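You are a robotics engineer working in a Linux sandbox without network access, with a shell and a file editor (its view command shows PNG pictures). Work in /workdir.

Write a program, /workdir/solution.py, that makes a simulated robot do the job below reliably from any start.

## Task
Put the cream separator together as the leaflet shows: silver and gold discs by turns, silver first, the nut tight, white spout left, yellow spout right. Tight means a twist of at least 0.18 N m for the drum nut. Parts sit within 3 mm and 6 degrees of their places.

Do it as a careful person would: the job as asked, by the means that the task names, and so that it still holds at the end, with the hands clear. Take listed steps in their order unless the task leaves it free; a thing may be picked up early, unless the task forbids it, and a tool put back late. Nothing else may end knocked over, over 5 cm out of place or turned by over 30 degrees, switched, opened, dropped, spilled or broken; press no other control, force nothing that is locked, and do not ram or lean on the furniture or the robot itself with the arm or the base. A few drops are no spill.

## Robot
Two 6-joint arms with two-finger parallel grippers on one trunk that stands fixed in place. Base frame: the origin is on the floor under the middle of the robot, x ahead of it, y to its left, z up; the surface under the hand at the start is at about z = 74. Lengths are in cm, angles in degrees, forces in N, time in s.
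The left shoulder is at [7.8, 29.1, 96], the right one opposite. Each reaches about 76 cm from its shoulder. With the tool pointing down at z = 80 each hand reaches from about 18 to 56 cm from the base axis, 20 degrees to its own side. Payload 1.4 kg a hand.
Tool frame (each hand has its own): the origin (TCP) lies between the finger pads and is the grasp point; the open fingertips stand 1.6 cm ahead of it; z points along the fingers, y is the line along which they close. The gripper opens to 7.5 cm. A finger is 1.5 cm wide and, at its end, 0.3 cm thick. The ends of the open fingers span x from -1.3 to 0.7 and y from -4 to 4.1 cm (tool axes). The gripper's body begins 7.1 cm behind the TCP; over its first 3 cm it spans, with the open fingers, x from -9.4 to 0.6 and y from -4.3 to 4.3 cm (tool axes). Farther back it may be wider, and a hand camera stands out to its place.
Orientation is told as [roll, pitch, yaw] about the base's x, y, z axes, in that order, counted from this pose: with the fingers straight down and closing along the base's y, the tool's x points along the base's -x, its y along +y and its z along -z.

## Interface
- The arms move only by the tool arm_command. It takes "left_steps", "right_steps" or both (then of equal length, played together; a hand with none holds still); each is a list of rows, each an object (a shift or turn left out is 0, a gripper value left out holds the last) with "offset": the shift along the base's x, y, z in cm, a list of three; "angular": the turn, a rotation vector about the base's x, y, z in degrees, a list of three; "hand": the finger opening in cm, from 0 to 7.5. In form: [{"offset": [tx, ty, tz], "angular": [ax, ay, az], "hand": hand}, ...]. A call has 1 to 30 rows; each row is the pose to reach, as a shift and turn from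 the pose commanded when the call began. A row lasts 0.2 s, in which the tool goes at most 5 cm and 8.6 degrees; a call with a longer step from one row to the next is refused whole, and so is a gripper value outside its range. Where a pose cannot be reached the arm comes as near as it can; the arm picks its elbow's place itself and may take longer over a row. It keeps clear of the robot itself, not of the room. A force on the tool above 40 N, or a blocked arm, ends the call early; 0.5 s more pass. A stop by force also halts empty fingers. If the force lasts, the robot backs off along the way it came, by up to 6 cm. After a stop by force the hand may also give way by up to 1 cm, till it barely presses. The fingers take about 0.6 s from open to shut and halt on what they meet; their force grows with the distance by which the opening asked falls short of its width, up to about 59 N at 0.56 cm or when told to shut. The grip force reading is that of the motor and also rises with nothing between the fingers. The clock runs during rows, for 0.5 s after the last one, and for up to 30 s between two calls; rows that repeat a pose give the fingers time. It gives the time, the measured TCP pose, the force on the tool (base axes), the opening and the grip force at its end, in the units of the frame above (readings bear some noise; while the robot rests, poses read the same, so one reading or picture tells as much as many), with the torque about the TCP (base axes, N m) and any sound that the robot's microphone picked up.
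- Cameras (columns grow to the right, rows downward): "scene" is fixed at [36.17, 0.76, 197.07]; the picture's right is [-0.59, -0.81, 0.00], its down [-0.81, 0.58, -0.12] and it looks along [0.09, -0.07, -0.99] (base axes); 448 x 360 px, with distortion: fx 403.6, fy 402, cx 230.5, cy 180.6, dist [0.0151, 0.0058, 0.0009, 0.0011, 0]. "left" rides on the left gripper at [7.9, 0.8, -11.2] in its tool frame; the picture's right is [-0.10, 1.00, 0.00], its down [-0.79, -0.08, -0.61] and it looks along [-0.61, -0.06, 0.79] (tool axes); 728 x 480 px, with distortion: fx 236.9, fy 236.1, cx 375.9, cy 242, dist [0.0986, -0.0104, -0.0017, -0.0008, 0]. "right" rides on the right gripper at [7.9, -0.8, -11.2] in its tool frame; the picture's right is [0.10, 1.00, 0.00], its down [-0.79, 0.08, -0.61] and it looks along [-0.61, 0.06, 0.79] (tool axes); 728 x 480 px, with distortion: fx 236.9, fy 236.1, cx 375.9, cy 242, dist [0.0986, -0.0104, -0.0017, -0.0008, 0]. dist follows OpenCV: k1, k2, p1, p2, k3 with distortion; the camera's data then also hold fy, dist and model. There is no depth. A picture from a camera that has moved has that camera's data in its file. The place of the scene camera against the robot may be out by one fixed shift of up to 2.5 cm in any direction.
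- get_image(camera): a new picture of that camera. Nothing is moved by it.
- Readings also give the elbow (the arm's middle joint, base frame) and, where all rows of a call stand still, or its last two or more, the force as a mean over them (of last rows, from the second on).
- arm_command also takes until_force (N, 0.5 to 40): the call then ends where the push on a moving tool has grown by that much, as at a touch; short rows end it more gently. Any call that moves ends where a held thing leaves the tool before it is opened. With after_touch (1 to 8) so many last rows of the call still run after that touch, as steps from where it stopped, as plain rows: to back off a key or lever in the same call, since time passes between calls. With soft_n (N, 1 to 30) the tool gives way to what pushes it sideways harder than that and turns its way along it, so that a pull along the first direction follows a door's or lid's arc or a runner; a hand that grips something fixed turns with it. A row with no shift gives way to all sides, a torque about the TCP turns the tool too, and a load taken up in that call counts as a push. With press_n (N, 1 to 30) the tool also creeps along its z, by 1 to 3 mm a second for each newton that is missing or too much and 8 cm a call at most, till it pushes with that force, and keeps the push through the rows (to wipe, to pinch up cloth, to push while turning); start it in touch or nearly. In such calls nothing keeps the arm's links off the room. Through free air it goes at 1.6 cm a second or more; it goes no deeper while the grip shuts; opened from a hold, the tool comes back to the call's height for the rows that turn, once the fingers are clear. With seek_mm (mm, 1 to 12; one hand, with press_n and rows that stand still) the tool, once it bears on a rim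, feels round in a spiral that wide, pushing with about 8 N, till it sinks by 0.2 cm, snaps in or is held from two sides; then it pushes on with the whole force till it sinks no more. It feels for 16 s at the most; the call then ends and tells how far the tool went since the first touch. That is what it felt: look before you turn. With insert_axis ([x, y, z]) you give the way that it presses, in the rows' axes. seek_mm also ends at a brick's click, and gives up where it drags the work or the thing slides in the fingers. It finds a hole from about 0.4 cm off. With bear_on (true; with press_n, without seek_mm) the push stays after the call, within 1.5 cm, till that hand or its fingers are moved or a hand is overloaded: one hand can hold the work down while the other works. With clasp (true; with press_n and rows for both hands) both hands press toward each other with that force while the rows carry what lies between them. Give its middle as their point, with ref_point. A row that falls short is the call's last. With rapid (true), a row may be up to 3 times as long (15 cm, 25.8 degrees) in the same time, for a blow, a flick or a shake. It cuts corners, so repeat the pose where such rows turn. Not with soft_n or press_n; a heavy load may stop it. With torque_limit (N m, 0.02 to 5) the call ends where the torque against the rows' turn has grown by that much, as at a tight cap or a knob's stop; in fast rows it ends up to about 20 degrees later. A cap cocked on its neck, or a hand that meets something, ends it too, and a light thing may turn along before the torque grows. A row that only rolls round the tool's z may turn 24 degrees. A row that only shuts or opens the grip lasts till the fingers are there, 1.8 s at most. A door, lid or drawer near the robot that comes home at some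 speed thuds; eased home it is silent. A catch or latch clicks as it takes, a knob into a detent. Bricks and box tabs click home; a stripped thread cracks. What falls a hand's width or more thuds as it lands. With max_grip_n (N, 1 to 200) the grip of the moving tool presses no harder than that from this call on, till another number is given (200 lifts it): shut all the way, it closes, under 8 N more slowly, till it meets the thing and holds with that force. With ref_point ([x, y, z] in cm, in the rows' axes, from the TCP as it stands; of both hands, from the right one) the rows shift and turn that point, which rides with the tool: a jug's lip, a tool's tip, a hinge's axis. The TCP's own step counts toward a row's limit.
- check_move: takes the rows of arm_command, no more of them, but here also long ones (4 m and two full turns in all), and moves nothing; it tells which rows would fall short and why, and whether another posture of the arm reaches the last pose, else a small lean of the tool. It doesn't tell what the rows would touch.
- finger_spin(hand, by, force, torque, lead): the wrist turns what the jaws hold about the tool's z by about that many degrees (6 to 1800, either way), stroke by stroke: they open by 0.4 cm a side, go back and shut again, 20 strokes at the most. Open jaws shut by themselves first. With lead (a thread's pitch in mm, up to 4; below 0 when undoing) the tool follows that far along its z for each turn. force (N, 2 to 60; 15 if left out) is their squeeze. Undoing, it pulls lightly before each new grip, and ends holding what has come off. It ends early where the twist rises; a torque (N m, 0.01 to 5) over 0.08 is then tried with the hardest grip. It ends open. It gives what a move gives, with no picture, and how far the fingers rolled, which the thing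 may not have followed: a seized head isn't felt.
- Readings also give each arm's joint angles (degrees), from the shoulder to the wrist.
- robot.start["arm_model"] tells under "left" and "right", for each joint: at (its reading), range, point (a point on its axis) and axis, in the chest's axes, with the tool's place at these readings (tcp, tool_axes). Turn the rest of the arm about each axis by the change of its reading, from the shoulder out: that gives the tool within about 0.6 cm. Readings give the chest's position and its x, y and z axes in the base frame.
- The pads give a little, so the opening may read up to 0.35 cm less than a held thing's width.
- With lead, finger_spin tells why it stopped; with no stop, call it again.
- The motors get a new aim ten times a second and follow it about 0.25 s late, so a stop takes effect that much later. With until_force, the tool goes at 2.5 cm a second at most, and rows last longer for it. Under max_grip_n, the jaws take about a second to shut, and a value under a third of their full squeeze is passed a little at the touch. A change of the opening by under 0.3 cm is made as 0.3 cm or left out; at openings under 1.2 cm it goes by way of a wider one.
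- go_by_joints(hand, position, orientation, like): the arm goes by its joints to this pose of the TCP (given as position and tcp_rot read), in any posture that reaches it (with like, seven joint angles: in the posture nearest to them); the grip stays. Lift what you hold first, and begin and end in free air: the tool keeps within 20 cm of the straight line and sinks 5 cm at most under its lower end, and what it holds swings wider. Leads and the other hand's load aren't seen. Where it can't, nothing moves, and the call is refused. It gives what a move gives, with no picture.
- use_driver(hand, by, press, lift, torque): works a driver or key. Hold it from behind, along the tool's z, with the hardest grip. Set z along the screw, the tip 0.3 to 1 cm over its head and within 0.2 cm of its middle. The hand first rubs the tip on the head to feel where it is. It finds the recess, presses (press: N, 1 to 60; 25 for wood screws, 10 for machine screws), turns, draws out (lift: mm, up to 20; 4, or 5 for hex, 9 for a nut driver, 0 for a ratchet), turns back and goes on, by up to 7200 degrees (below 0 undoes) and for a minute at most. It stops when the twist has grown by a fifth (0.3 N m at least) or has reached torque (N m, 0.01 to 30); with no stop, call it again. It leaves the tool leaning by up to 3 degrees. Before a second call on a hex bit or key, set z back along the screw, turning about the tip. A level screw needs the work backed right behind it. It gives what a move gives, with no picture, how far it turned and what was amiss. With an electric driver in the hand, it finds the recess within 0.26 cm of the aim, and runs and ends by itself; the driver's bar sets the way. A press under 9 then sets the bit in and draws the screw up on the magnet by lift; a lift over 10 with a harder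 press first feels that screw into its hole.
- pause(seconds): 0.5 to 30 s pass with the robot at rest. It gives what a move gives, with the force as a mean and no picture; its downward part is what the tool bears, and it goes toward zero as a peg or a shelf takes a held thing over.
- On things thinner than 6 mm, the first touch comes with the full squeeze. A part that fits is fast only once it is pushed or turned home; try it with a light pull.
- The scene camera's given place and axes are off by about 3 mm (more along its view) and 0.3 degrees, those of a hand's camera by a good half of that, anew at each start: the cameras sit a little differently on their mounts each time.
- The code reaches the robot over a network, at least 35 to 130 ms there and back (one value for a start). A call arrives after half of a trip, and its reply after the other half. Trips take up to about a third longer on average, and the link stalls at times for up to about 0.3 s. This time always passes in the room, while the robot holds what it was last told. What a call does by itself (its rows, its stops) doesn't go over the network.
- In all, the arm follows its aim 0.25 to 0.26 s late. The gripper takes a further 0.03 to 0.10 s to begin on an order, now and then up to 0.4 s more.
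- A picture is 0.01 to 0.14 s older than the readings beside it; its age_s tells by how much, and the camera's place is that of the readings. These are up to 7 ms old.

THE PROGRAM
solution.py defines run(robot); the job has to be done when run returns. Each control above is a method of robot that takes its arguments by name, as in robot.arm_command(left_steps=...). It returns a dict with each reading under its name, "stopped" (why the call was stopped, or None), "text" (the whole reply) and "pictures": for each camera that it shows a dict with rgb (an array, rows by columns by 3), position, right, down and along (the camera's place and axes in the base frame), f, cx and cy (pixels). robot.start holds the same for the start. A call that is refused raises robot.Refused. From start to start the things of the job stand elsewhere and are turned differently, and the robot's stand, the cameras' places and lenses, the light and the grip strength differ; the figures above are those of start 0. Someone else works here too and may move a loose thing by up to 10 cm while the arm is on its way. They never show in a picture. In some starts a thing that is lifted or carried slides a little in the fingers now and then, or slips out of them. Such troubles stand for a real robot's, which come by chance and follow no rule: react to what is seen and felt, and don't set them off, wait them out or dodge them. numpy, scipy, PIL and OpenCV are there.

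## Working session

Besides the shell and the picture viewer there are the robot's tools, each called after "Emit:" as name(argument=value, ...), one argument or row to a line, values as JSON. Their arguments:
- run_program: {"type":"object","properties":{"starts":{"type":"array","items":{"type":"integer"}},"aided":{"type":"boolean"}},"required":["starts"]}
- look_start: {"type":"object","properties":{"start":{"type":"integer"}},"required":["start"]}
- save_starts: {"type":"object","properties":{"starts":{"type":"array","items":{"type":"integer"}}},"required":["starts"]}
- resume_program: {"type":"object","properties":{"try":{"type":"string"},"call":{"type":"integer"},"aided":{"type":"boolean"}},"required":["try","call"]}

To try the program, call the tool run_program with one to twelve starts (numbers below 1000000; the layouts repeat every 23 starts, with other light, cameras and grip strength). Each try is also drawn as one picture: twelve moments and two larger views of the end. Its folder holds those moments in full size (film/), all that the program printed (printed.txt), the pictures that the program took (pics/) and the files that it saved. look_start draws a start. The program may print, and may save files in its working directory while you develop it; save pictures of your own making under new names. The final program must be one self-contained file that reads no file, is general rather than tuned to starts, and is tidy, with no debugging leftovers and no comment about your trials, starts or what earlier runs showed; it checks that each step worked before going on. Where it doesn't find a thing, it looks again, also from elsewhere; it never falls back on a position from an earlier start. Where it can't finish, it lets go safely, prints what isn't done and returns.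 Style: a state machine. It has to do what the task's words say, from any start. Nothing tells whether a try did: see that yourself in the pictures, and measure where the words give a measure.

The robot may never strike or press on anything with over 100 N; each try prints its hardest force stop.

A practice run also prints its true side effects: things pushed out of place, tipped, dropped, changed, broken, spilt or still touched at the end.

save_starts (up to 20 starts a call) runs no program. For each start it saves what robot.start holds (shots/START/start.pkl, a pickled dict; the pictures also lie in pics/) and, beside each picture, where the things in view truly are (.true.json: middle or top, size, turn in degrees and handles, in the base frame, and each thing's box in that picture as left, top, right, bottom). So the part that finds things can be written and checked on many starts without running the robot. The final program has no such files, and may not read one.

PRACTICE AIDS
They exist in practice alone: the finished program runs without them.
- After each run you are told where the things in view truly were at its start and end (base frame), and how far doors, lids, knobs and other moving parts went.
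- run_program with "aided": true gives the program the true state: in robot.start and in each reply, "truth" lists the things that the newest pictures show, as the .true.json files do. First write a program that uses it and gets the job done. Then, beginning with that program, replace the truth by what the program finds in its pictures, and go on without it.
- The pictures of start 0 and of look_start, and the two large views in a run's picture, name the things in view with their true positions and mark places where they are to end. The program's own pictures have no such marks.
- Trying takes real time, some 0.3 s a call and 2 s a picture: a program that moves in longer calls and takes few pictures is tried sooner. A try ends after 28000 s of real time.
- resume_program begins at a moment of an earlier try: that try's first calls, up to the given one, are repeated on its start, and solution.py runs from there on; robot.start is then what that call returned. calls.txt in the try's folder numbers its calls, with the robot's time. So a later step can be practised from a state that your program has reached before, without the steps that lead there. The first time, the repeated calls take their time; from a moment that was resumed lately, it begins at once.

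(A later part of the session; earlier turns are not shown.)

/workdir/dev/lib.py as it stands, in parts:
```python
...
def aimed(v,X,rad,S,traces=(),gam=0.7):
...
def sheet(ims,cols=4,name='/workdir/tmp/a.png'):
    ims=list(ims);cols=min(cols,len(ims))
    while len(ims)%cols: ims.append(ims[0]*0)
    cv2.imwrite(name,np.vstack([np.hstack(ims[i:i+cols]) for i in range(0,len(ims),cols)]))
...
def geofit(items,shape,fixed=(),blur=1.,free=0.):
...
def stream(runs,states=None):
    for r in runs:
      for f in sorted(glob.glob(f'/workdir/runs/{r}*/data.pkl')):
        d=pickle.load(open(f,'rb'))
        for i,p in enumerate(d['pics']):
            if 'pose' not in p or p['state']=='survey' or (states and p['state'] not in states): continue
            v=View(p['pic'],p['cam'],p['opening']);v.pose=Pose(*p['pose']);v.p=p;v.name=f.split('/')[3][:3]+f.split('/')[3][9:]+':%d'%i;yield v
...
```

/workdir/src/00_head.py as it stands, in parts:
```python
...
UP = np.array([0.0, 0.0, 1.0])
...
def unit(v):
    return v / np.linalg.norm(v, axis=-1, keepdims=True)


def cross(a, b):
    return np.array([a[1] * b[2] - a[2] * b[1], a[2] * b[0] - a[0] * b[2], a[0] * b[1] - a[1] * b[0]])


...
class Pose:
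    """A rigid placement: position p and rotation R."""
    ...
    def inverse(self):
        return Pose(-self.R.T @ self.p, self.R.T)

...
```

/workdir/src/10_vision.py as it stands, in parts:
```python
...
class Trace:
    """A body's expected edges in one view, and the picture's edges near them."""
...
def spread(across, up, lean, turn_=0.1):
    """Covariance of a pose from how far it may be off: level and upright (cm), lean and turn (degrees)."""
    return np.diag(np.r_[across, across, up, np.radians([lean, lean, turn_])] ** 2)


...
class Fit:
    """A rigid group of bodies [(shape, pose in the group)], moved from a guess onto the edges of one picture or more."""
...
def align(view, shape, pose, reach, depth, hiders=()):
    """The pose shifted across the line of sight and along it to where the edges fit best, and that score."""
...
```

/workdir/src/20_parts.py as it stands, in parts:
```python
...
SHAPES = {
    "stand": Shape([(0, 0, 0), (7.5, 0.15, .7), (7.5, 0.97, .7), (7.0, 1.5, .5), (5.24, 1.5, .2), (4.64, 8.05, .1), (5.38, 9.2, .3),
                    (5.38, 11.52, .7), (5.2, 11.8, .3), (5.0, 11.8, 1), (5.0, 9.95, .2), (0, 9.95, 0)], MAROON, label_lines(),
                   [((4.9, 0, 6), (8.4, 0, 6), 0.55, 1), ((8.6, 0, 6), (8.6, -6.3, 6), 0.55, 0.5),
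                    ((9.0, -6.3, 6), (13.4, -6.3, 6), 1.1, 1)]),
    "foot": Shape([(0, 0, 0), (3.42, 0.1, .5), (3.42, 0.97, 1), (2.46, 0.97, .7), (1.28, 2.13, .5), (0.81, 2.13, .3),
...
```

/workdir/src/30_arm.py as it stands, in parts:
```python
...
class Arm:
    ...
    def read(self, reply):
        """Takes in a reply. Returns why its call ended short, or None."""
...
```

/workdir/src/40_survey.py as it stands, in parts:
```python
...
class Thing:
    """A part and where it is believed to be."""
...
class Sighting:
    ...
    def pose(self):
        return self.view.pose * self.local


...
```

Emit:
run_program(
  starts=[139,140,141,142,143,144,145,146,147,148,149,150],
  aided=false,
)

```text
start 139: the program ran to its end; ended at 1573 s after 951 calls; force stops 0; side effects: none; picture: runs/057_start139/film.png
truly, at the start (base frame, cm): cream separator stand middle [49.2, 3.2, 79.9], turned 27.0 degrees; drum foot middle [39.2, 22.6, 79.6], turned -35.0 degrees; silver cone disc middle [43.8, 43.9, 76.9], turned -90.0 degrees; gold cone disc middle [35.0, 52.6, 76.9], turned -90.0 degrees; silver cone disc middle [60.7, 24.7, 76.9], turned -90.0 degrees; gold cone disc middle [52.5, 44.0, 76.9], turned -90.0 degrees; silver cone disc middle [52.4, 52.7, 76.9], turned -90.0 degrees; gold cone disc middle [43.8, 35.2, 76.9], turned -90.0 degrees; silver cone disc middle [60.6, 33.7, 76.9], turned -90.0 degrees; gold cone disc middle [43.7, 52.6, 76.9], turned -90.0 degrees; silver cone disc middle [52.5, 35.3, 76.9], turned -90.0 degrees; blue neck disc middle [34.2, 36.8, 76.2], turned 56.0 degrees; drum hood middle [49.7, 24.6, 78.4], turned -90.0 degrees; white milk spout middle [35.8, -45.1, 77.6], turned 99.0 degrees; yellow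 cream spout middle [50.6, -22.3, 77.1], turned -90.0 degrees; float chamber middle [72.9, -22.4, 76.7], turned 9.0 degrees
truly, at the end (base frame, cm): cream separator stand middle [40.0, -2.6, 79.9], turned -88.0 degrees; white milk spout middle [36.9, 1.1, 87.8], turned -86.0 degrees; yellow cream spout middle [37.2, -6.6, 92.2], turned -88.0 degrees; float chamber middle [37.0, -2.7, 95.8], turned 54.0 degrees; red float middle [37.0, -2.7, 96.1], turned 41.0 degrees; milk tank middle [36.9, -2.6, 101.3], turned 72.0 degrees; milk stopper middle [36.9, -2.7, 103.5], turned -59.0 degrees; disc drying board middle [47.6, 38.1, 76.1], turned -90.0 degrees; spout drying board middle [52.0, -31.0, 75.6], turned -90.0 degrees
stand at [36.83 -2.45 74.25] 1.92 goal [35.  -2.5] strokes 7
tight 18 strokes, free 0.04, twist 0.42, h 18.20
The cream separator is put together.
calls 951 pics 208 cpu 178 MB 275

start 140: the program ran to its end; ended at 1487 s after 904 calls; force stops 0; side effects: none; picture: runs/057_start140/film.png
truly, at the start (base frame, cm): cream separator stand middle [57.7, -6.7, 79.9], turned -66.0 degrees; drum foot middle [39.2, 10.4, 79.6], turned -76.0 degrees; silver cone disc middle [46.4, 32.8, 76.9], turned -88.0 degrees; gold cone disc middle [37.4, 41.2, 76.9], turned -88.0 degrees; silver cone disc middle [63.9, 14.0, 76.9], turned -88.0 degrees; gold cone disc middle [55.1, 33.1, 76.9], turned -88.0 degrees; silver cone disc middle [54.8, 41.7, 76.9], turned -88.0 degrees; gold cone disc middle [46.7, 24.1, 76.9], turned -88.0 degrees; silver cone disc middle [63.5, 23.0, 76.9], turned -88.0 degrees; gold cone disc middle [46.1, 41.5, 76.9], turned -88.0 degrees; silver cone disc middle [55.4, 24.4, 76.9], turned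 -88.0 degrees; blue neck disc middle [36.4, 25.7, 76.2], turned -48.0 degrees; drum hood middle [51.6, 15.6, 78.4], turned -53.0 degrees; white milk spout middle [39.1, -53.1, 77.6], turned 22.0 degrees; yellow cream spout middle [51.7, -31.6, 77.1], turned -89.0 degrees; float chamber middle [69.9, -32.1, 76.8], turned -130.0 degrees
truly, at the end (base frame, cm): cream separator stand middle [40.1, -6.3, 79.9], turned -90.0 degrees; drum foot middle [37.1, -6.3, 88.8], turned -95.0 degrees; drum hood middle [37.2, -6.4, 88.6], turned -88.0 degrees; white milk spout middle [37.2, -2.4, 87.8], turned -89.0 degrees; yellow cream spout middle [37.3, -10.1, 92.2], turned -89.0 degrees; float chamber middle [37.2, -6.3, 95.8], turned -88.0 degrees; red float middle [37.1, -6.1, 96.1], turned -40.0 degrees; milk tank middle [37.2, -6.3, 101.3], turned -45.0 degrees; milk stopper middle [37.1, -6.3, 103.5], turned -47.0 degrees; drum nut middle [37.1, -6.3, 92.9], turned -163.0 degrees; spout drying board middle [53.4, -40.2, 75.6], turned -89.0 degrees; disc drying board middle [50.4, 27.1, 76.1], turned -88.0 degrees
stand at [37.07 -6.25 74.04] -0.12 goal [36.5 -6.5] strokes 5
tight 18 strokes, free 0.04, twist 0.43, h 18.20
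The cream separator is put together.
calls 904 pics 200 cpu 171 MB 272

start 141: the program ran to its end; ended at 1570 s after 954 calls; force stops 0; side effects: none; picture: runs/057_start141/film.png
truly, at the start (base frame, cm): cream separator stand middle [56.7, -6.2, 79.9], turned 159.0 degrees; drum foot middle [39.9, 16.0, 79.6], turned 163.0 degrees; silver cone disc middle [47.5, 33.1, 76.9], turned -91.0 degrees; gold cone disc middle [39.0, 42.0, 76.9], turned -91.0 degrees; silver cone disc middle [63.9, 13.5, 76.9], turned -91.0 degrees; gold cone disc middle [56.2, 32.9, 76.9], turned -91.0 degrees; silver cone disc middle [56.4, 41.6, 76.9], turned -91.0 degrees; gold cone disc middle [47.3, 24.4, 76.9], turned -91.0 degrees; silver cone disc middle [64.1, 22.5, 76.9], turned -91.0 degrees; gold cone disc middle [47.7, 41.8, 76.9], turned -91.0 degrees; silver cone disc middle [56.0, 24.2, 76.9], turned -91.0 degrees; blue neck disc middle [38.6, 24.6, 76.2], turned -91.0 degrees; drum hood middle [52.5, 12.7, 78.4], turned 179.0 degrees; white milk spout middle [38.5, -49.2, 77.6], turned -90.0 degrees; yellow cream spout middle [50.5, -32.4, 77.1], turned -90.0 degrees; float chamber middle [73.6, -33.4, 76.6], turned -9.0 degrees
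truly, at the end (base frame, cm): cream separator stand middle [39.8, -10.0, 79.9], turned -88.0 degrees; drum foot middle [36.8, -10.1, 88.8], turned 87.0 degrees; drum hood middle [36.8, -10.1, 88.6], turned 146.0 degrees; white milk spout middle [36.7, -6.2, 87.8], turned -88.0 degrees; yellow cream spout middle [37.0, -13.9, 92.2], turned -89.0 degrees; float chamber middle [37.0, -10.0, 95.8], turned 38.0 degrees; milk tank middle [36.9, -10.0, 101.3], turned 159.0 degrees; milk stopper middle [36.9, -10.1, 103.5], turned -48.0 degrees; drum nut middle [36.8, -10.1, 92.9], turned 51.0 degrees; spout drying board middle [52.0, -41.0, 75.6], turned -90.0 degrees; disc drying board middle [51.2, 27.2, 76.1], turned -91.0 degrees
stand at [ 36.71 -10.22  74.15] 2.45 goal [37. -9.] strokes 4
tight 18 strokes, free 0.04, twist 0.39, h 18.20
The cream separator is put together.
calls 954 pics 203 cpu 175 MB 272

start 142: the program ran to its end; ended at 1679 s after 945 calls; force stops 0; side effects: none; picture: runs/057_start142/film.png
truly, at the start (base frame, cm): cream separator stand middle [55.0, -13.4, 79.9], turned -91.0 degrees; drum foot middle [37.2, 10.3, 79.6], turned -84.0 degrees; silver cone disc middle [41.0, 27.8, 76.9], turned -81.0 degrees; gold cone disc middle [31.0, 34.9, 76.9], turned -81.0 degrees; silver cone disc middle [60.8, 11.5, 76.9], turned -81.0 degrees; gold cone disc middle [49.6, 29.2, 76.9], turned -81.0 degrees; silver cone disc middle [48.2, 37.8, 76.9], turned -81.0 degrees; gold cone disc middle [42.5, 19.2, 76.9], turned -81.0 degrees; silver cone disc middle [59.3, 20.4, 76.9], turned -81.0 degrees; gold cone disc middle [39.6, 36.4, 76.9], turned -81.0 degrees; silver cone disc middle [51.0, 20.7, 76.9],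 turned -81.0 degrees; blue neck disc middle [30.8, 17.9, 76.2], turned -61.0 degrees; drum hood middle [53.5, 5.3, 78.4], turned 83.0 degrees; white milk spout middle [34.8, -60.7, 77.6], turned 100.0 degrees; yellow cream spout middle [46.7, -37.3, 77.1], turned -88.0 degrees; float chamber middle [66.1, -35.2, 76.8], turned -158.0 degrees
truly, at the end (base frame, cm): cream separator stand middle [37.1, -10.1, 79.9], turned -92.0 degrees; drum foot middle [34.1, -10.0, 88.8], turned 173.0 degrees; drum hood middle [34.1, -10.0, 88.6], turned 47.0 degrees; white milk spout middle [34.2, -6.3, 87.8], turned -92.0 degrees; yellow cream spout middle [34.0, -13.9, 92.2], turned -92.0 degrees; float chamber middle [34.2, -10.0, 95.8], turned -116.0 degrees; red float middle [34.3, -10.0, 96.1], turned -43.0 degrees; milk tank middle [34.3, -9.9, 101.3], turned 141.0 degrees; milk stopper middle [34.3, -9.9, 103.5], turned -30.0 degrees; drum nut middle [34.1, -10.0, 92.9], turned -121.0 degrees; spout drying board middle [48.5, -45.9, 75.6], turned -88.0 degrees; disc drying board middle [45.7, 22.7, 76.1], turned -81.0 degrees
stand at [34.11 -9.82 74.21] -1.81 goal [34.  -9.5] strokes 5
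pick: the foot isn't where it was
refound foot [42.11  7.96 74.87] [0.01 0.   1.  ] from [37.18 10.32 74.85]
pick: the left arm was stopped: stopped in row 1 (left hand): the held thing left the tool; the commanded pose is now the measured one
refound nut [31.94 27.12 74.78] [0.01 0.01 1.  ] from [32.03 26.8  78.  ]
tight 17 strokes, free 0.05, twist 0.54, h 18.20
The cream separator is put together.
calls 945 pics 206 cpu 203 MB 270

start 143: the program ran to its end; ended at 1448 s after 853 calls; force stops 0; side effects: none; picture: runs/057_start143/film.png
truly, at the start (base frame, cm): cream separator stand middle [55.8, -9.5, 79.9], turned -101.0 degrees; drum foot middle [35.2, 11.4, 79.6], turned -143.0 degrees; silver cone disc middle [45.1, 31.7, 76.9], turned -85.0 degrees; gold cone disc middle [35.7, 39.7, 76.9], turned -85.0 degrees; silver cone disc middle [63.4, 13.9, 76.9], turned -85.0 degrees; gold cone disc middle [53.7, 32.5, 76.9], turned -85.0 degrees; silver cone disc middle [53.0, 41.1, 76.9], turned -85.0 degrees; gold cone disc middle [45.8, 23.1, 76.9], turned -85.0 degrees; silver cone disc middle [62.7, 22.9, 76.9], turned -85.0 degrees; gold cone disc middle [44.3, 40.4, 76.9], turned -85.0 degrees; silver cone disc middle [54.5, 23.8, 76.9], turned -85.0 degrees; blue neck disc middle [37.1, 22.4, 76.2], turned -85.0 degrees; drum hood middle [50.6, 10.4, 78.4], turned -148.0 degrees; white milk spout middle [37.9, -54.7, 77.6], turned 99.0 degrees; yellow cream spout middle [50.5, -32.3, 77.1], turned -90.0 degrees; float chamber middle [66.7, -33.9, 76.8], turned 133.0 degrees
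truly, at the end (base frame, cm): cream separator stand middle [41.8, -9.4, 79.9], turned -92.0 degrees; drum foot middle [38.8, -9.2, 88.8], turned 173.0 degrees; drum hood middle [38.7, -9.2, 88.6], turned -176.0 degrees; white milk spout middle [38.9, -5.4, 87.8], turned -93.0 degrees; yellow cream spout middle [38.5, -13.0, 92.2], turned -92.0 degrees; float chamber middle [38.7, -9.1, 95.8], turned 171.0 degrees; red float middle [38.8, -9.2, 96.1], turned -101.0 degrees; milk tank middle [38.6, -9.2, 101.3], turned -155.0 degrees; milk stopper middle [38.6, -9.2, 103.5], turned -52.0 degrees; drum nut middle [38.8, -9.2, 92.9], turned 6.0 degrees; spout drying board middle [52.0, -41.0, 75.6], turned -90.0 degrees; disc drying board middle [49.3, 26.3, 76.1], turned -85.0 degrees
stand at [38.59 -9.03 74.2 ] -2.39 goal [37. -9.] strokes 4
tight 18 strokes, free 0.04, twist 0.42, h 18.20
The cream separator is put together.
calls 853 pics 187 cpu 163 MB 272

start 144: the program ran to its end; ended at 1652 s after 971 calls; force stops 0; side effects: none; picture: runs/057_start144/film.png
truly, at the start (base frame, cm): cream separator stand middle [53.3, -6.5, 79.9], turned -19.0 degrees; drum foot middle [36.5, 11.4, 79.6], turned -117.0 degrees; silver cone disc middle [40.1, 33.4, 76.9], turned -88.0 degrees; gold cone disc middle [31.1, 41.8, 76.9], turned -88.0 degrees; silver cone disc middle [57.6, 14.8, 76.9], turned -88.0 degrees; gold cone disc middle [48.8, 33.8, 76.9], turned -88.0 degrees; silver cone disc middle [48.5, 42.5, 76.9], turned -88.0 degrees; gold cone disc middle [40.4, 24.8, 76.9], turned -88.0 degrees; silver cone disc middle [57.3, 23.8, 76.9], turned -88.0 degrees; gold cone disc middle [39.8, 42.1, 76.9], turned -88.0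 degrees; silver cone disc middle [49.1, 25.1, 76.9], turned -88.0 degrees; blue neck disc middle [26.0, 20.7, 76.0], turned 32.0 degrees; drum hood middle [46.4, 13.3, 78.4], turned -102.0 degrees; white milk spout middle [34.6, -49.0, 77.6], turned -89.0 degrees; yellow cream spout middle [46.3, -32.0, 77.1], turned -89.0 degrees; float chamber middle [67.1, -29.5, 76.8], turned 163.0 degrees
truly, at the end (base frame, cm): cream separator stand middle [37.6, -9.0, 79.9], turned -89.0 degrees; drum foot middle [34.6, -9.0, 88.8], turned 176.0 degrees; drum hood middle [34.6, -9.1, 88.6], turned -103.0 degrees; white milk spout middle [34.5, -5.1, 87.8], turned -89.0 degrees; yellow cream spout middle [34.8, -12.8, 92.2], turned -89.0 degrees; float chamber middle [34.8, -9.0, 95.8], turned -157.0 degrees; red float middle [34.9, -9.1, 96.1], turned -178.0 degrees; milk tank middle [34.7, -9.1, 101.3], turned 2.0 degrees; milk stopper middle [34.7, -9.0, 103.5], turned -48.0 degrees; drum nut middle [34.6, -9.0, 92.9], turned 178.0 degrees; spout drying board middle [47.9, -40.7, 75.6], turned -89.0 degrees; disc drying board middle [44.1, 27.8, 76.1], turned -88.0 degrees
stand at [34.33 -8.99 74.01] 0.73 goal [34. -9.] strokes 6
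carry: the left arm was stopped on its way: stopped in row 15 (left hand): the held thing left the tool; the commanded pose is now the measured one
refound neck [37.4   2.51 74.16] [ 0.   -0.01  1.  ] from [36.83 -0.08 94.94]
pick: the hood isn't where it was
refound hood [49.45 19.69 74.73] [0.01 0.01 1.  ] from [46.39 13.12 74.74]
tight 18 strokes, free 0.04, twist 0.40, h 18.20
The cream separator is put together.
calls 971 pics 215 cpu 218 MB 269

start 145: the program ran to its end; ended at 1521 s after 916 calls; force stops 0; side effects: none; picture: runs/057_start145/film.png
truly, at the start (base frame, cm): cream separator stand middle [53.7, -2.1, 79.9], turned -12.0 degrees; drum foot middle [31.0, 15.9, 79.4], turned -24.0 degrees; silver cone disc middle [46.0, 38.0, 76.9], turned -91.0 degrees; gold cone disc middle [37.4, 46.8, 76.9], turned -91.0 degrees; silver cone disc middle [62.5, 18.5, 76.9], turned -91.0 degrees; gold cone disc middle [54.7, 37.9, 76.9], turned -91.0 degrees; silver cone disc middle [54.8, 46.6, 76.9], turned -91.0 degrees; gold cone disc middle [45.9, 29.3, 76.9], turned -91.0 degrees; silver cone disc middle [62.7, 27.5, 76.9], turned -91.0 degrees; gold cone disc middle [46.1, 46.7, 76.9], turned -91.0 degrees; silver cone disc middle [54.6, 29.2, 76.9], turned -91.0 degrees; blue neck disc middle [37.2, 29.4, 76.2], turned -91.0 degrees; drum hood middle [51.5, 18.6, 78.4], turned -91.0 degrees; white milk spout middle [38.4, -45.6, 77.6], turned -2.0 degrees; yellow cream spout middle [49.1, -27.8, 77.1], turned -91.0 degrees; float chamber middle [69.1, -25.9, 76.8], turned -75.0 degrees
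truly, at the end (base frame, cm): cream separator stand middle [42.0, -8.4, 79.9], turned -88.0 degrees; drum foot middle [39.0, -8.5, 88.8], turned -3.0 degrees; drum hood middle [39.0, -8.5, 88.6], turned -135.0 degrees; white milk spout middle [38.9, -4.6, 87.8], turned -88.0 degrees; yellow cream spout middle [39.2, -12.3, 92.2], turned -88.0 degrees; float chamber middle [39.0, -8.5, 95.8], turned -42.0 degrees; red float middle [39.0, -8.3, 96.1], turned -27.0 degrees; milk tank middle [39.1, -8.4, 101.3], turned -106.0 degrees; milk stopper middle [39.0, -8.5, 103.5], turned -60.0 degrees; drum nut middle [39.0, -8.5, 92.9], turned -44.0 degrees; spout drying board middle [50.5, -36.5, 75.6], turned -91.0 degrees; disc drying board middle [49.7, 32.1, 76.1], turned -91.0 degrees
stand at [38.91 -8.43 73.89] 1.21 goal [37.5 -8. ] strokes 4
tight 18 strokes, free 0.03, twist 0.42, h 18.20
The cream separator is put together.
calls 916 pics 197 cpu 186 MB 277

start 146: the program ran to its end; ended at 1540 s after 910 calls; force stops 0; side effects: none; picture: runs/057_start146/film.png
truly, at the start (base frame, cm): cream separator stand middle [53.0, -6.9, 79.9], turned 27.0 degrees; drum foot middle [35.2, 10.3, 79.6], turned -48.0 degrees; silver cone disc middle [47.4, 33.4, 76.9], turned -89.0 degrees; gold cone disc middle [38.5, 41.9, 76.9], turned -89.0 degrees; silver cone disc middle [64.6, 14.4, 76.9], turned -89.0 degrees; gold cone disc middle [56.1, 33.5, 76.9], turned -89.0 degrees; silver cone disc middle [55.9, 42.2, 76.9], turned -89.0 degrees; gold cone disc middle [47.6, 24.7, 76.9], turned -89.0 degrees; silver cone disc middle [64.4, 23.4, 76.9], turned -89.0 degrees; gold cone disc middle [47.2, 42.1, 76.9], turned -89.0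 degrees; silver cone disc middle [56.3, 24.8, 76.9], turned -89.0 degrees; blue neck disc middle [37.3, 21.8, 76.2], turned 132.0 degrees; drum hood middle [47.4, 13.4, 78.4], turned -144.0 degrees; white milk spout middle [37.9, -55.0, 77.6], turned 48.0 degrees; yellow cream spout middle [49.6, -32.7, 77.1], turned -89.0 degrees; float chamber middle [68.7, -30.7, 76.8], turned -152.0 degrees
truly, at the end (base frame, cm): cream separator stand middle [40.1, -7.0, 79.9], turned -90.0 degrees; drum foot middle [37.1, -7.0, 88.8], turned -95.0 degrees; drum hood middle [37.1, -7.0, 88.6], turned -179.0 degrees; white milk spout middle [37.0, -3.1, 87.8], turned -90.0 degrees; yellow cream spout middle [37.1, -10.8, 92.2], turned -90.0 degrees; float chamber middle [37.1, -7.0, 95.8], turned -117.0 degrees; red float middle [37.2, -6.9, 96.1], turned -130.0 degrees; milk tank middle [37.1, -7.0, 101.3], turned -15.0 degrees; milk stopper middle [37.1, -7.0, 103.5], turned -39.0 degrees; drum nut middle [37.1, -7.0, 92.9], turned -150.0 degrees; spout drying board middle [51.4, -41.3, 75.6], turned -89.0 degrees; disc drying board middle [51.3, 27.6, 76.1], turned -89.0 degrees
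stand at [36.89 -6.86 74.34] 0.30 goal [36.5 -7.5] strokes 5
tight 18 strokes, free 0.04, twist 0.50, h 18.20
The cream separator is put together.
calls 910 pics 198 cpu 176 MB 271

start 147: the program ran to its end; ended at 1595 s after 945 calls; force stops 0; side effects: none; picture: runs/057_start147/film.png
truly, at the start (base frame, cm): cream separator stand middle [52.1, -11.9, 79.9], turned 1.0 degrees; drum foot middle [30.1, 11.3, 79.6], turned -46.0 degrees; silver cone disc middle [41.1, 32.6, 76.9], turned -89.0 degrees; gold cone disc middle [32.3, 41.3, 76.9], turned -89.0 degrees; silver cone disc middle [58.1, 13.5, 76.9], turned -89.0 degrees; gold cone disc middle [49.8, 32.7, 76.9], turned -89.0 degrees; silver cone disc middle [49.7, 41.4, 76.9], turned -89.0 degrees; gold cone disc middle [41.2, 23.9, 76.9], turned -89.0 degrees; silver cone disc middle [58.0, 22.5, 76.9], turned -89.0 degrees; gold cone disc middle [41.0, 41.3, 76.9], turned -89.0 degrees; silver cone disc middle [49.9, 24.0, 76.9], turned -89.0 degrees; blue neck disc middle [32.5, 23.9, 76.2], turned -89.0 degrees; drum hood middle [47.6, 16.5, 78.4], turned -1.0 degrees; white milk spout middle [31.3, -53.7, 77.6], turned -93.0 degrees; yellow cream spout middle [45.5, -37.4, 77.1], turned -90.0 degrees; float chamber middle [65.2, -36.8, 76.8], turned 92.0 degrees
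truly, at the end (base frame, cm): cream separator stand middle [36.9, -7.9, 79.9], turned -88.0 degrees; drum foot middle [33.9, -8.0, 88.8], turned -93.0 degrees; drum hood middle [33.9, -8.1, 88.6], turned -44.0 degrees; white milk spout middle [33.7, -4.2, 87.8], turned -88.0 degrees; yellow cream spout middle [34.0, -11.9, 92.2], turned -88.0 degrees; float chamber middle [33.9, -8.1, 95.8], turned 138.0 degrees; red float middle [34.0, -8.1, 96.1], turned -52.0 degrees; milk tank middle [33.9, -8.0, 101.3], turned -167.0 degrees; milk stopper middle [33.9, -8.1, 103.5], turned -28.0 degrees; drum nut middle [33.9, -8.0, 92.9], turned -138.0 degrees; spout drying board middle [47.0, -46.0, 75.6], turned -90.0 degrees; disc drying board middle [44.9, 26.9, 76.1], turned -89.0 degrees
stand at [33.99 -7.68 74.32] 2.49 goal [34.  -7.5] strokes 6
tight 18 strokes, free 0.04, twist 0.39, h 18.20
The cream separator is put together.
calls 945 pics 200 cpu 165 MB 270

start 148: the program ran to its end; ended at 1668 s after 979 calls; force stops 0; side effects: none; picture: runs/057_start148/film.png
truly, at the start (base frame, cm): cream separator stand middle [54.4, 1.9, 79.9], turned -78.0 degrees; drum foot middle [36.9, 17.8, 79.6], turned 138.0 degrees; silver cone disc middle [42.1, 41.8, 76.9], turned -92.0 degrees; gold cone disc middle [33.7, 50.7, 76.9], turned -92.0 degrees; silver cone disc middle [58.4, 22.0, 76.9], turned -92.0 degrees; gold cone disc middle [50.8, 41.5, 76.9], turned -92.0 degrees; silver cone disc middle [51.0, 50.2, 76.9], turned -92.0 degrees; gold cone disc middle [41.9, 33.1, 76.9], turned -92.0 degrees; silver cone disc middle [58.6, 31.0, 76.9], turned -92.0 degrees; gold cone disc middle [42.4, 50.5, 76.9], turned -92.0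 degrees; silver cone disc middle [50.6, 32.8, 76.9], turned -92.0 degrees; blue neck disc middle [32.3, 31.4, 76.2], turned -88.0 degrees; drum hood middle [49.4, 20.6, 78.4], turned 59.0 degrees; white milk spout middle [32.3, -45.2, 77.6], turned -89.0 degrees; yellow cream spout middle [44.1, -28.2, 77.1], turned -89.0 degrees; float chamber middle [65.0, -26.6, 76.8], turned 62.0 degrees
truly, at the end (base frame, cm): cream separator stand middle [37.6, -6.4, 79.9], turned -88.0 degrees; white milk spout middle [34.5, -2.7, 87.8], turned -88.0 degrees; yellow cream spout middle [34.7, -10.4, 92.2], turned -88.0 degrees; red float middle [34.6, -6.4, 96.1], turned 0.0 degrees; milk tank middle [34.5, -6.6, 101.3], turned 154.0 degrees; milk stopper middle [34.5, -6.6, 103.5], turned -67.0 degrees; disc drying board middle [45.7, 35.9, 76.1], turned -92.0 degrees; spout drying board middle [45.7, -36.8, 75.6], turned -89.0 degrees
stand at [34.35 -6.49 74.17] 2.49 goal [34. -7.] strokes 6
tight 18 strokes, free 0.05, twist 0.42, h 18.20
carry: the left arm was stopped on its way: stopped in row 11 (left hand): the held thing left the tool; the commanded pose is now the measured one
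refound float [53.16 -2.16 74.14] [ 0.03 -0.01  1.  ] from [49.71 -3.37 97.5 ]
The cream separator is put together.
calls 979 pics 212 cpu 189 MB 279

start 149: the program ran to its end; ended at 1641 s after 992 calls; force stops 0; side effects: none; picture: runs/057_start149/film.png
truly, at the start (base frame, cm): cream separator stand middle [55.8, -5.4, 79.9], turned 79.0 degrees; drum foot middle [40.5, 10.8, 79.6], turned 55.0 degrees; silver cone disc middle [47.9, 35.4, 76.9], turned -84.0 degrees; gold cone disc middle [38.3, 43.1, 76.9], turned -84.0 degrees; silver cone disc middle [66.7, 18.0, 76.9], turned -84.0 degrees; gold cone disc middle [56.6, 36.3, 76.9], turned -84.0 degrees; silver cone disc middle [55.6, 45.0, 76.9], turned -84.0 degrees; gold cone disc middle [48.9, 26.8, 76.9], turned -84.0 degrees; silver cone disc middle [65.7, 27.0, 76.9], turned -84.0 degrees; gold cone disc middle [47.0, 44.1, 76.9], turned -84.0 degrees; silver cone disc middle [57.5, 27.7, 76.9], turned -84.0 degrees; blue neck disc middle [40.1, 28.4, 76.2], turned -149.0 degrees; drum hood middle [50.7, 16.0, 78.4], turned -38.0 degrees; white milk spout middle [46.6, -55.6, 77.6], turned 85.0 degrees; yellow cream spout middle [50.7, -33.5, 77.1], turned -92.0 degrees; float chamber middle [69.0, -28.0, 76.8], turned -144.0 degrees
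truly, at the end (base frame, cm): cream separator stand middle [40.4, -8.8, 79.9], turned -92.0 degrees; drum foot middle [37.4, -8.7, 88.8], turned -7.0 degrees; drum hood middle [37.4, -8.7, 88.6], turned -75.0 degrees; white milk spout middle [37.4, -4.9, 87.8], turned -91.0 degrees; yellow cream spout middle [37.3, -12.5, 92.2], turned -92.0 degrees; float chamber middle [37.4, -8.6, 95.8], turned -120.0 degrees; red float middle [37.6, -8.6, 96.1], turned 12.0 degrees; milk tank middle [37.4, -8.7, 101.3], turned -89.0 degrees; milk stopper middle [37.3, -8.7, 103.5], turned -44.0 degrees; drum nut middle [37.4, -8.7, 92.9], turned 109.0 degrees; spout drying board middle [51.9, -42.2, 75.6], turned -92.0 degrees; disc drying board middle [52.3, 30.1, 76.1], turned -84.0 degrees
stand at [37.2  -8.54 73.96] -1.93 goal [37. -9.] strokes 6
tight 18 strokes, free 0.03, twist 0.48, h 18.20
The cream separator is put together.
calls 992 pics 211 cpu 178 MB 274

start 150: the program ran to its end; ended at 1692 s after 967 calls; force stops 0; side effects: none; picture: runs/057_start150/film.png
truly, at the start (base frame, cm): cream separator stand middle [53.9, -6.2, 79.9], turned -118.0 degrees; drum foot middle [36.7, 12.4, 79.6], turned -151.0 degrees; silver cone disc middle [45.8, 36.5, 76.9], turned -86.0 degrees; gold cone disc middle [36.6, 44.7, 76.9], turned -86.0 degrees; silver cone disc middle [63.8, 18.3, 76.9], turned -86.0 degrees; gold cone disc middle [54.5, 37.1, 76.9], turned -86.0 degrees; silver cone disc middle [54.0, 45.8, 76.9], turned -86.0 degrees; gold cone disc middle [46.4, 27.9, 76.9], turned -86.0 degrees; silver cone disc middle [63.2, 27.3, 76.9], turned -86.0 degrees; gold cone disc middle [45.3, 45.2, 76.9], turned -86.0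 degrees; silver cone disc middle [55.0, 28.4, 76.9], turned -86.0 degrees; blue neck disc middle [32.7, 24.9, 76.1], turned -171.0 degrees; drum hood middle [52.8, 17.6, 78.4], turned -86.0 degrees; white milk spout middle [39.5, -50.3, 77.6], turned -90.0 degrees; yellow cream spout middle [51.5, -33.5, 77.1], turned -90.0 degrees; float chamber middle [69.9, -28.0, 76.8], turned 174.0 degrees
truly, at the end (base frame, cm): cream separator stand middle [40.2, -9.3, 79.9], turned -88.0 degrees; drum foot middle [37.2, -9.4, 88.8], turned 177.0 degrees; drum hood middle [37.2, -9.4, 88.6], turned -161.0 degrees; white milk spout middle [37.0, -5.5, 87.8], turned -88.0 degrees; yellow cream spout middle [37.2, -13.1, 92.2], turned -89.0 degrees; float chamber middle [37.2, -9.2, 95.8], turned -151.0 degrees; red float middle [37.3, -9.1, 96.1], turned -117.0 degrees; milk tank middle [37.2, -9.2, 101.3], turned 10.0 degrees; milk stopper middle [37.2, -9.3, 103.5], turned -48.0 degrees; drum nut middle [37.2, -9.4, 92.9], turned -71.0 degrees; spout drying board middle [53.0, -42.2, 75.6], turned -90.0 degrees; disc drying board middle [50.0, 31.0, 76.1], turned -86.0 degrees
stand at [36.83 -9.18 74.09] 1.32 goal [37. -9.] strokes 5
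pick: the fingers didn't get round the silver
pick: the hood isn't where it was
refound hood [50.3  25.75 74.81] [ 0.01 -0.    1.  ] from [52.67 17.64 74.69]
tight 18 strokes, free 0.04, twist 0.44, h 18.20
The cream separator is put together.
calls 967 pics 209 cpu 214 MB 275
```

```bash
cd /workdir; export OMP_NUM_THREADS=1 OPENBLAS_NUM_THREADS=1; for d in runs/057*; do first=$(grep -m1 "STATE choose" $d/log.txt | cut -d' ' -f1); for f in $d/ck_*.pkl; do [ "$f" != "$d/ck_$first.pkl" ] && rm $f; done; echo $d $(grep "pick float" $d/log.txt | tail -1 | cut -d' ' -f4) $(grep -E "lowered float" $d/log.txt | tail -1| cut -d']' -f1 | cut -d' ' -f4-) $(grep -E "placed float" $d/log.txt | cut -d']' -f1| cut -d' ' -f4-); grep gauged $d/log.txt; done
```

```text
runs/057_start139 left [-0.03 -0.05 0.05 [-0.07 -0.01 0.1
857 gauged 3 [0.1  0.04] [ 0.09 -0.04] [ 0.05 -0.02]
922 gauged 3 [0.11 0.01] [ 0.09 -0.04] [0.03 0.05] [-0.04  0.1 ]
runs/057_start140 right [-0.02 0.08 0.1 [-0.04 0.04 0.02
779 gauged 3 [ 0.1  -0.04] [ 0.07 -0.04] [ 0.   -0.05]
875 gauged 3 [ 0.09 -0.02] [ 0.06 -0.  ] [-0. -0.] [0.12 0.1 ]
runs/057_start141 right [-0.06 -0.01 0.1 [-0.01 -0. 0.03
855 gauged 3 [ 0.02 -0.02] [-0.01 -0.05] [-0.01 -0.02]
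925 gauged 3 [-0.    0.05] [0.04 0.05] [0.07 0.07] [0.01 0.03]
runs/057_start142 right [ 0.09 -0.05 0.21 [ 0.07 -0.05 0.07
848 gauged 3 [-0.07 -0.16] [-0.05 -0.06] [-0.04  0.02]
917 gauged 3 [-0.1  -0.14] [-0.07 -0.04] [-0.01  0.01] [0.05 0.06]
runs/057_start143 right [0.04 0.01 0.15 [ 0.01 -0.02 0.03
758 gauged 3 [-0.12 -0.03] [-0.12  0.01] [-0.1   0.07]
824 gauged 3 [-0.12 -0.02] [-0.1   0.05] [-0.11  0.08] [-0.16  0.04]
runs/057_start144 right [ 0.05 -0.03 -0.04 [ 0.02 -0.03 0.02
841 gauged 3 [-0.02  0.09] [-0.02  0.02] [-0.01 -0.02]
941 gauged 3 [-0.02  0.06] [ 0.07 -0.  ] [ 0.1  -0.03] [ 0.03 -0.09]
runs/057_start145 right [-0.06 0.03 0.11 [-0.1 0.06 0.12
790 gauged 3 [0.02 0.03] [0.06 0.02] [ 0.03 -0.03]
887 gauged 3 [0.02 0.04] [0.05 0.04] [0.03 0.01] [0.1  0.02]
runs/057_start146 right [-0.01 0. 0.02 [-0.03 -0.02 0.08
785 gauged 3 [-0.1  -0.03] [-0.06 -0.02] [-0.11 -0.03]
883 gauged 3 [-0.13  0.  ] [-0.07 -0.01] [-0.06 -0.01] [-0.05 -0.02]
runs/057_start147 right [-0.08 -0.06 0.2 [ 0.01 -0.07 0.17
818 gauged 3 [-0.05  0.01] [-0.05 -0.04] [-0.06 -0.05]
917 gauged 3 [-0.07  0.01] [-0.07 -0.06] [-0.02 -0.06] [0.04 0.01]
runs/057_start148 right [0.02 0.08 0.21 [-0.07 0.03 0.13
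853 gauged 3 [ 0.1  -0.04] [ 0.05 -0.09] [ 0.03 -0.01]
950 gauged 3 [ 0.09 -0.05] [ 0.06 -0.06] [0.09 0.01] [ 0.06 -0.11]
runs/057_start149 right [ 0.08 -0.02 0.09 [ 0.03 -0.05 0.09
865 gauged 3 [-0.02 -0.1 ] [ 0.01 -0.03] [-0.02  0.06]
963 gauged 3 [-0.03 -0.07] [-0.  0.] [0.01 0.04] [0.02 0.01]
runs/057_start150 right [0.03 0.08 0.15 [-0.04 0.04 0.11
842 gauged 3 [-0.09 -0.06] [-0.1  -0.02] [-0.13  0.  ]
939 gauged 3 [-0.11 -0.06] [-0.11  0.05] [-0.05  0.13] [0.03 0.13]
```

```bash
cd /workdir; export OMP_NUM_THREADS=1 OPENBLAS_NUM_THREADS=1; cat > tmp/t11.py <<'E'
exec(open('/workdir/dev/lib.py').read())
I=[]
for v in stream(['053','054','057'],['check']):
    T=[Thing(k,Pose(p,R)) for k,p,R in v.p['things']];n=v.p['n']
    stack=T[-n:];t=stack[-1]
    if t.kind!='float': continue
    ch=stack[-2];hid=[s.body for s in stack[:-2]]
    g=align(v,ch.shape,ch.pose,.6,.5,hid)[0]
    cf=Fit(v,[(ch.shape,Pose())],g,spread(.4,.4,1),hid+[t.body]);I.append((v,cf.pose,v.name,cf.match))
def fits(shape,zs,show=False):
    out=[]
    for v,P,name,m in I:
        f=Fit(v,[(shape,Pose())],P*Pose(UP*.97),spread(.2,zs,.3),[(SHAPES['chamber'],P)]);o=P.inverse()(f.pose.p)
        w=unit((P.p-v.pose.p)*[1,1,0]);d=f.pose.p-P(UP*.97)
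        out.append([d@w,d@cross(UP,w),o[2]-.97,f.match,m,f.weight]);
    return np.array(out)
sh=SHAPES['float']
for zs in(.4,.01):
    o=fits(sh,zs);print(zs,len(o),o.mean(0),o.std(0))
for it in range(4):
    items=[]
    for v,P,name,m in I:
        f=Fit(v,[(sh,Pose())],P*Pose(UP*.97),spread(.2,.01,.3),[(SHAPES['chamber'],P)]);items.append((v,f.pose,[(SHAPES['chamber'],P)]))
    sh,m=geofit(items,sh);print(m,sh.profile[:,:2].round(2).tolist())
for zs in(.4,.01):
    o=fits(sh,zs);print(zs,len(o),o.mean(0),o.std(0))
ims=[]
for v,P,hd in items[-8:]:
    ims.append(aimed(v,P(UP),4.5,330,[Trace(v,SHAPES['float'],P,2,hd).points]))
sheet(ims)
E
python3 tmp/t11.py
```

```text
0.4 34 [-0.02 -0.01  0.15  0.74  0.72 62.74] [ 0.05  0.07  0.08  0.05  0.05 33.49]
0.01 34 [ 0.18 -0.01  0.    0.7   0.72 62.11] [ 0.08  0.07  0.    0.06  0.05 33.14]
0.7878316340963566 [[0.0, 0.0], [2.62, 0.11], [2.62, 0.99], [2.45, 1.25], [0.81, 1.25], [0.81, 2.52], [0.62, 2.73], [0.0, 2.73]]
0.8308520081164892 [[0.0, 0.0], [2.62, 0.03], [2.62, 0.99], [2.46, 1.26], [0.81, 1.26], [0.81, 2.53], [0.63, 2.75], [0.0, 2.75]]
0.8360582461922592 [[0.0, 0.0], [2.62, -0.03], [2.62, 0.99], [2.46, 1.26], [0.81, 1.26], [0.81, 2.53], [0.64, 2.76], [0.0, 2.76]]
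0.8383625256622886 [[0.0, 0.0], [2.62, -0.07], [2.62, 0.99], [2.46, 1.27], [0.81, 1.27], [0.81, 2.54], [0.64, 2.77], [0.0, 2.77]]
0.4 34 [ 0.08 -0.01  0.01  0.75  0.72 55.52] [ 0.08  0.07  0.05  0.05  0.05 27.89]
0.01 34 [ 0.11 -0.01  0.    0.74  0.72 56.79] [ 0.08  0.07  0.    0.05  0.05 28.88]
```

View /workdir/tmp/a.png

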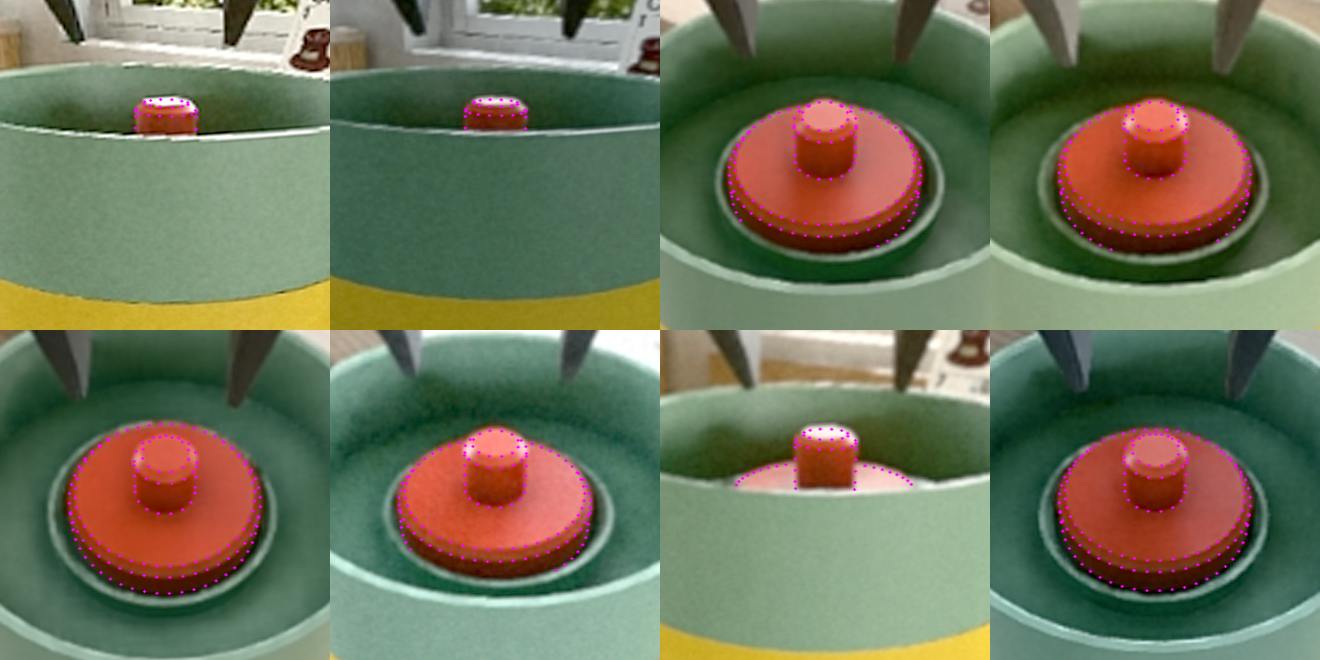

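```bash
cd /workdir; for d in runs/057* runs/054_start128; do echo $d $(grep "pick float" $d/log.txt | cut -d' ' -f4- | tr '\n' '|') $(grep -A3 "STATE check 18" $d/log.txt | grep -E "top m|placed" | tr -s ' ' | cut -d' ' -f2-6| tr '\n' '|'); done
```

```text
runs/057_start139 right [ 37.6 -14.94 74.92] tilt 25.00 ASIDE|left [50.74 0.69 74.15] tilt 25.00 | top m 0.80 w 83|placed float [-0.07 -0.01 0.1|
runs/057_start140 right [ 38.64 -25.16 74.96] tilt 55.00 | top m 0.70 w 20|placed float [-0.04 0.04 0.02]|
runs/057_start141 right [ 37.44 -27.36 74.82] tilt 35.00 ASIDE|right [57.86 -3.19 73.98] tilt 50.00 | top m 0.76 w 30|placed float [-0.01 -0. 0.03]|
runs/057_start142 right [ 33.25 -30.35 74.87] tilt 35.00 | top m 0.81 w 79|placed float [ 0.07 -0.05|
runs/057_start143 right [ 37.35 -27.14 74.91] tilt 55.00 | top m 0.65 w 16|placed float [ 0.01 -0.02|
runs/057_start144 right [ 31.61 -24.21 74.85] tilt 55.00 | top m 0.69 w 14|placed float [ 0.02 -0.03|
runs/057_start145 right [ 35.47 -25.12 74.85] tilt 20.00 ASIDE|right [53.49 -4.91 73.77] tilt 25.00 | top m 0.81 w 85|placed float [-0.1 0.06 0.12]|
runs/057_start146 right [ 36.34 -27.84 75.08] tilt 25.00 | top m 0.79 w 85|placed float [-0.03 -0.02 0.08]|
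runs/057_start147 right [ 32.68 -32.04 74.85] tilt 15.00 | top m 0.70 w 97|placed float [ 0.01 -0.07|
runs/057_start148 right [ 30.96 -23.39 74.95] tilt 25.00 ASIDE|left [51.4 1.3 73.98] tilt 25.00 |right [53.09 -2.02 73.87] tilt 30.00 | top m 0.79 w 80|placed float [-0.07 0.03 0.13]|
runs/057_start149 right [ 35.68 -26.84 74.82] tilt 50.00 | top m 0.64 w 32|placed float [ 0.03 -0.05|
runs/057_start150 right [ 40.07 -27.58 74.91] tilt 15.00 ASIDE|right [51.11 -4.79 73.91] tilt 20.00 | top m 0.68 w 99|placed float [-0.04 0.04 0.11]|
runs/054_start128 right [ 36.55 -27.66 74.81] tilt 45.00 | placed float [ 0.01 -0.04|
```

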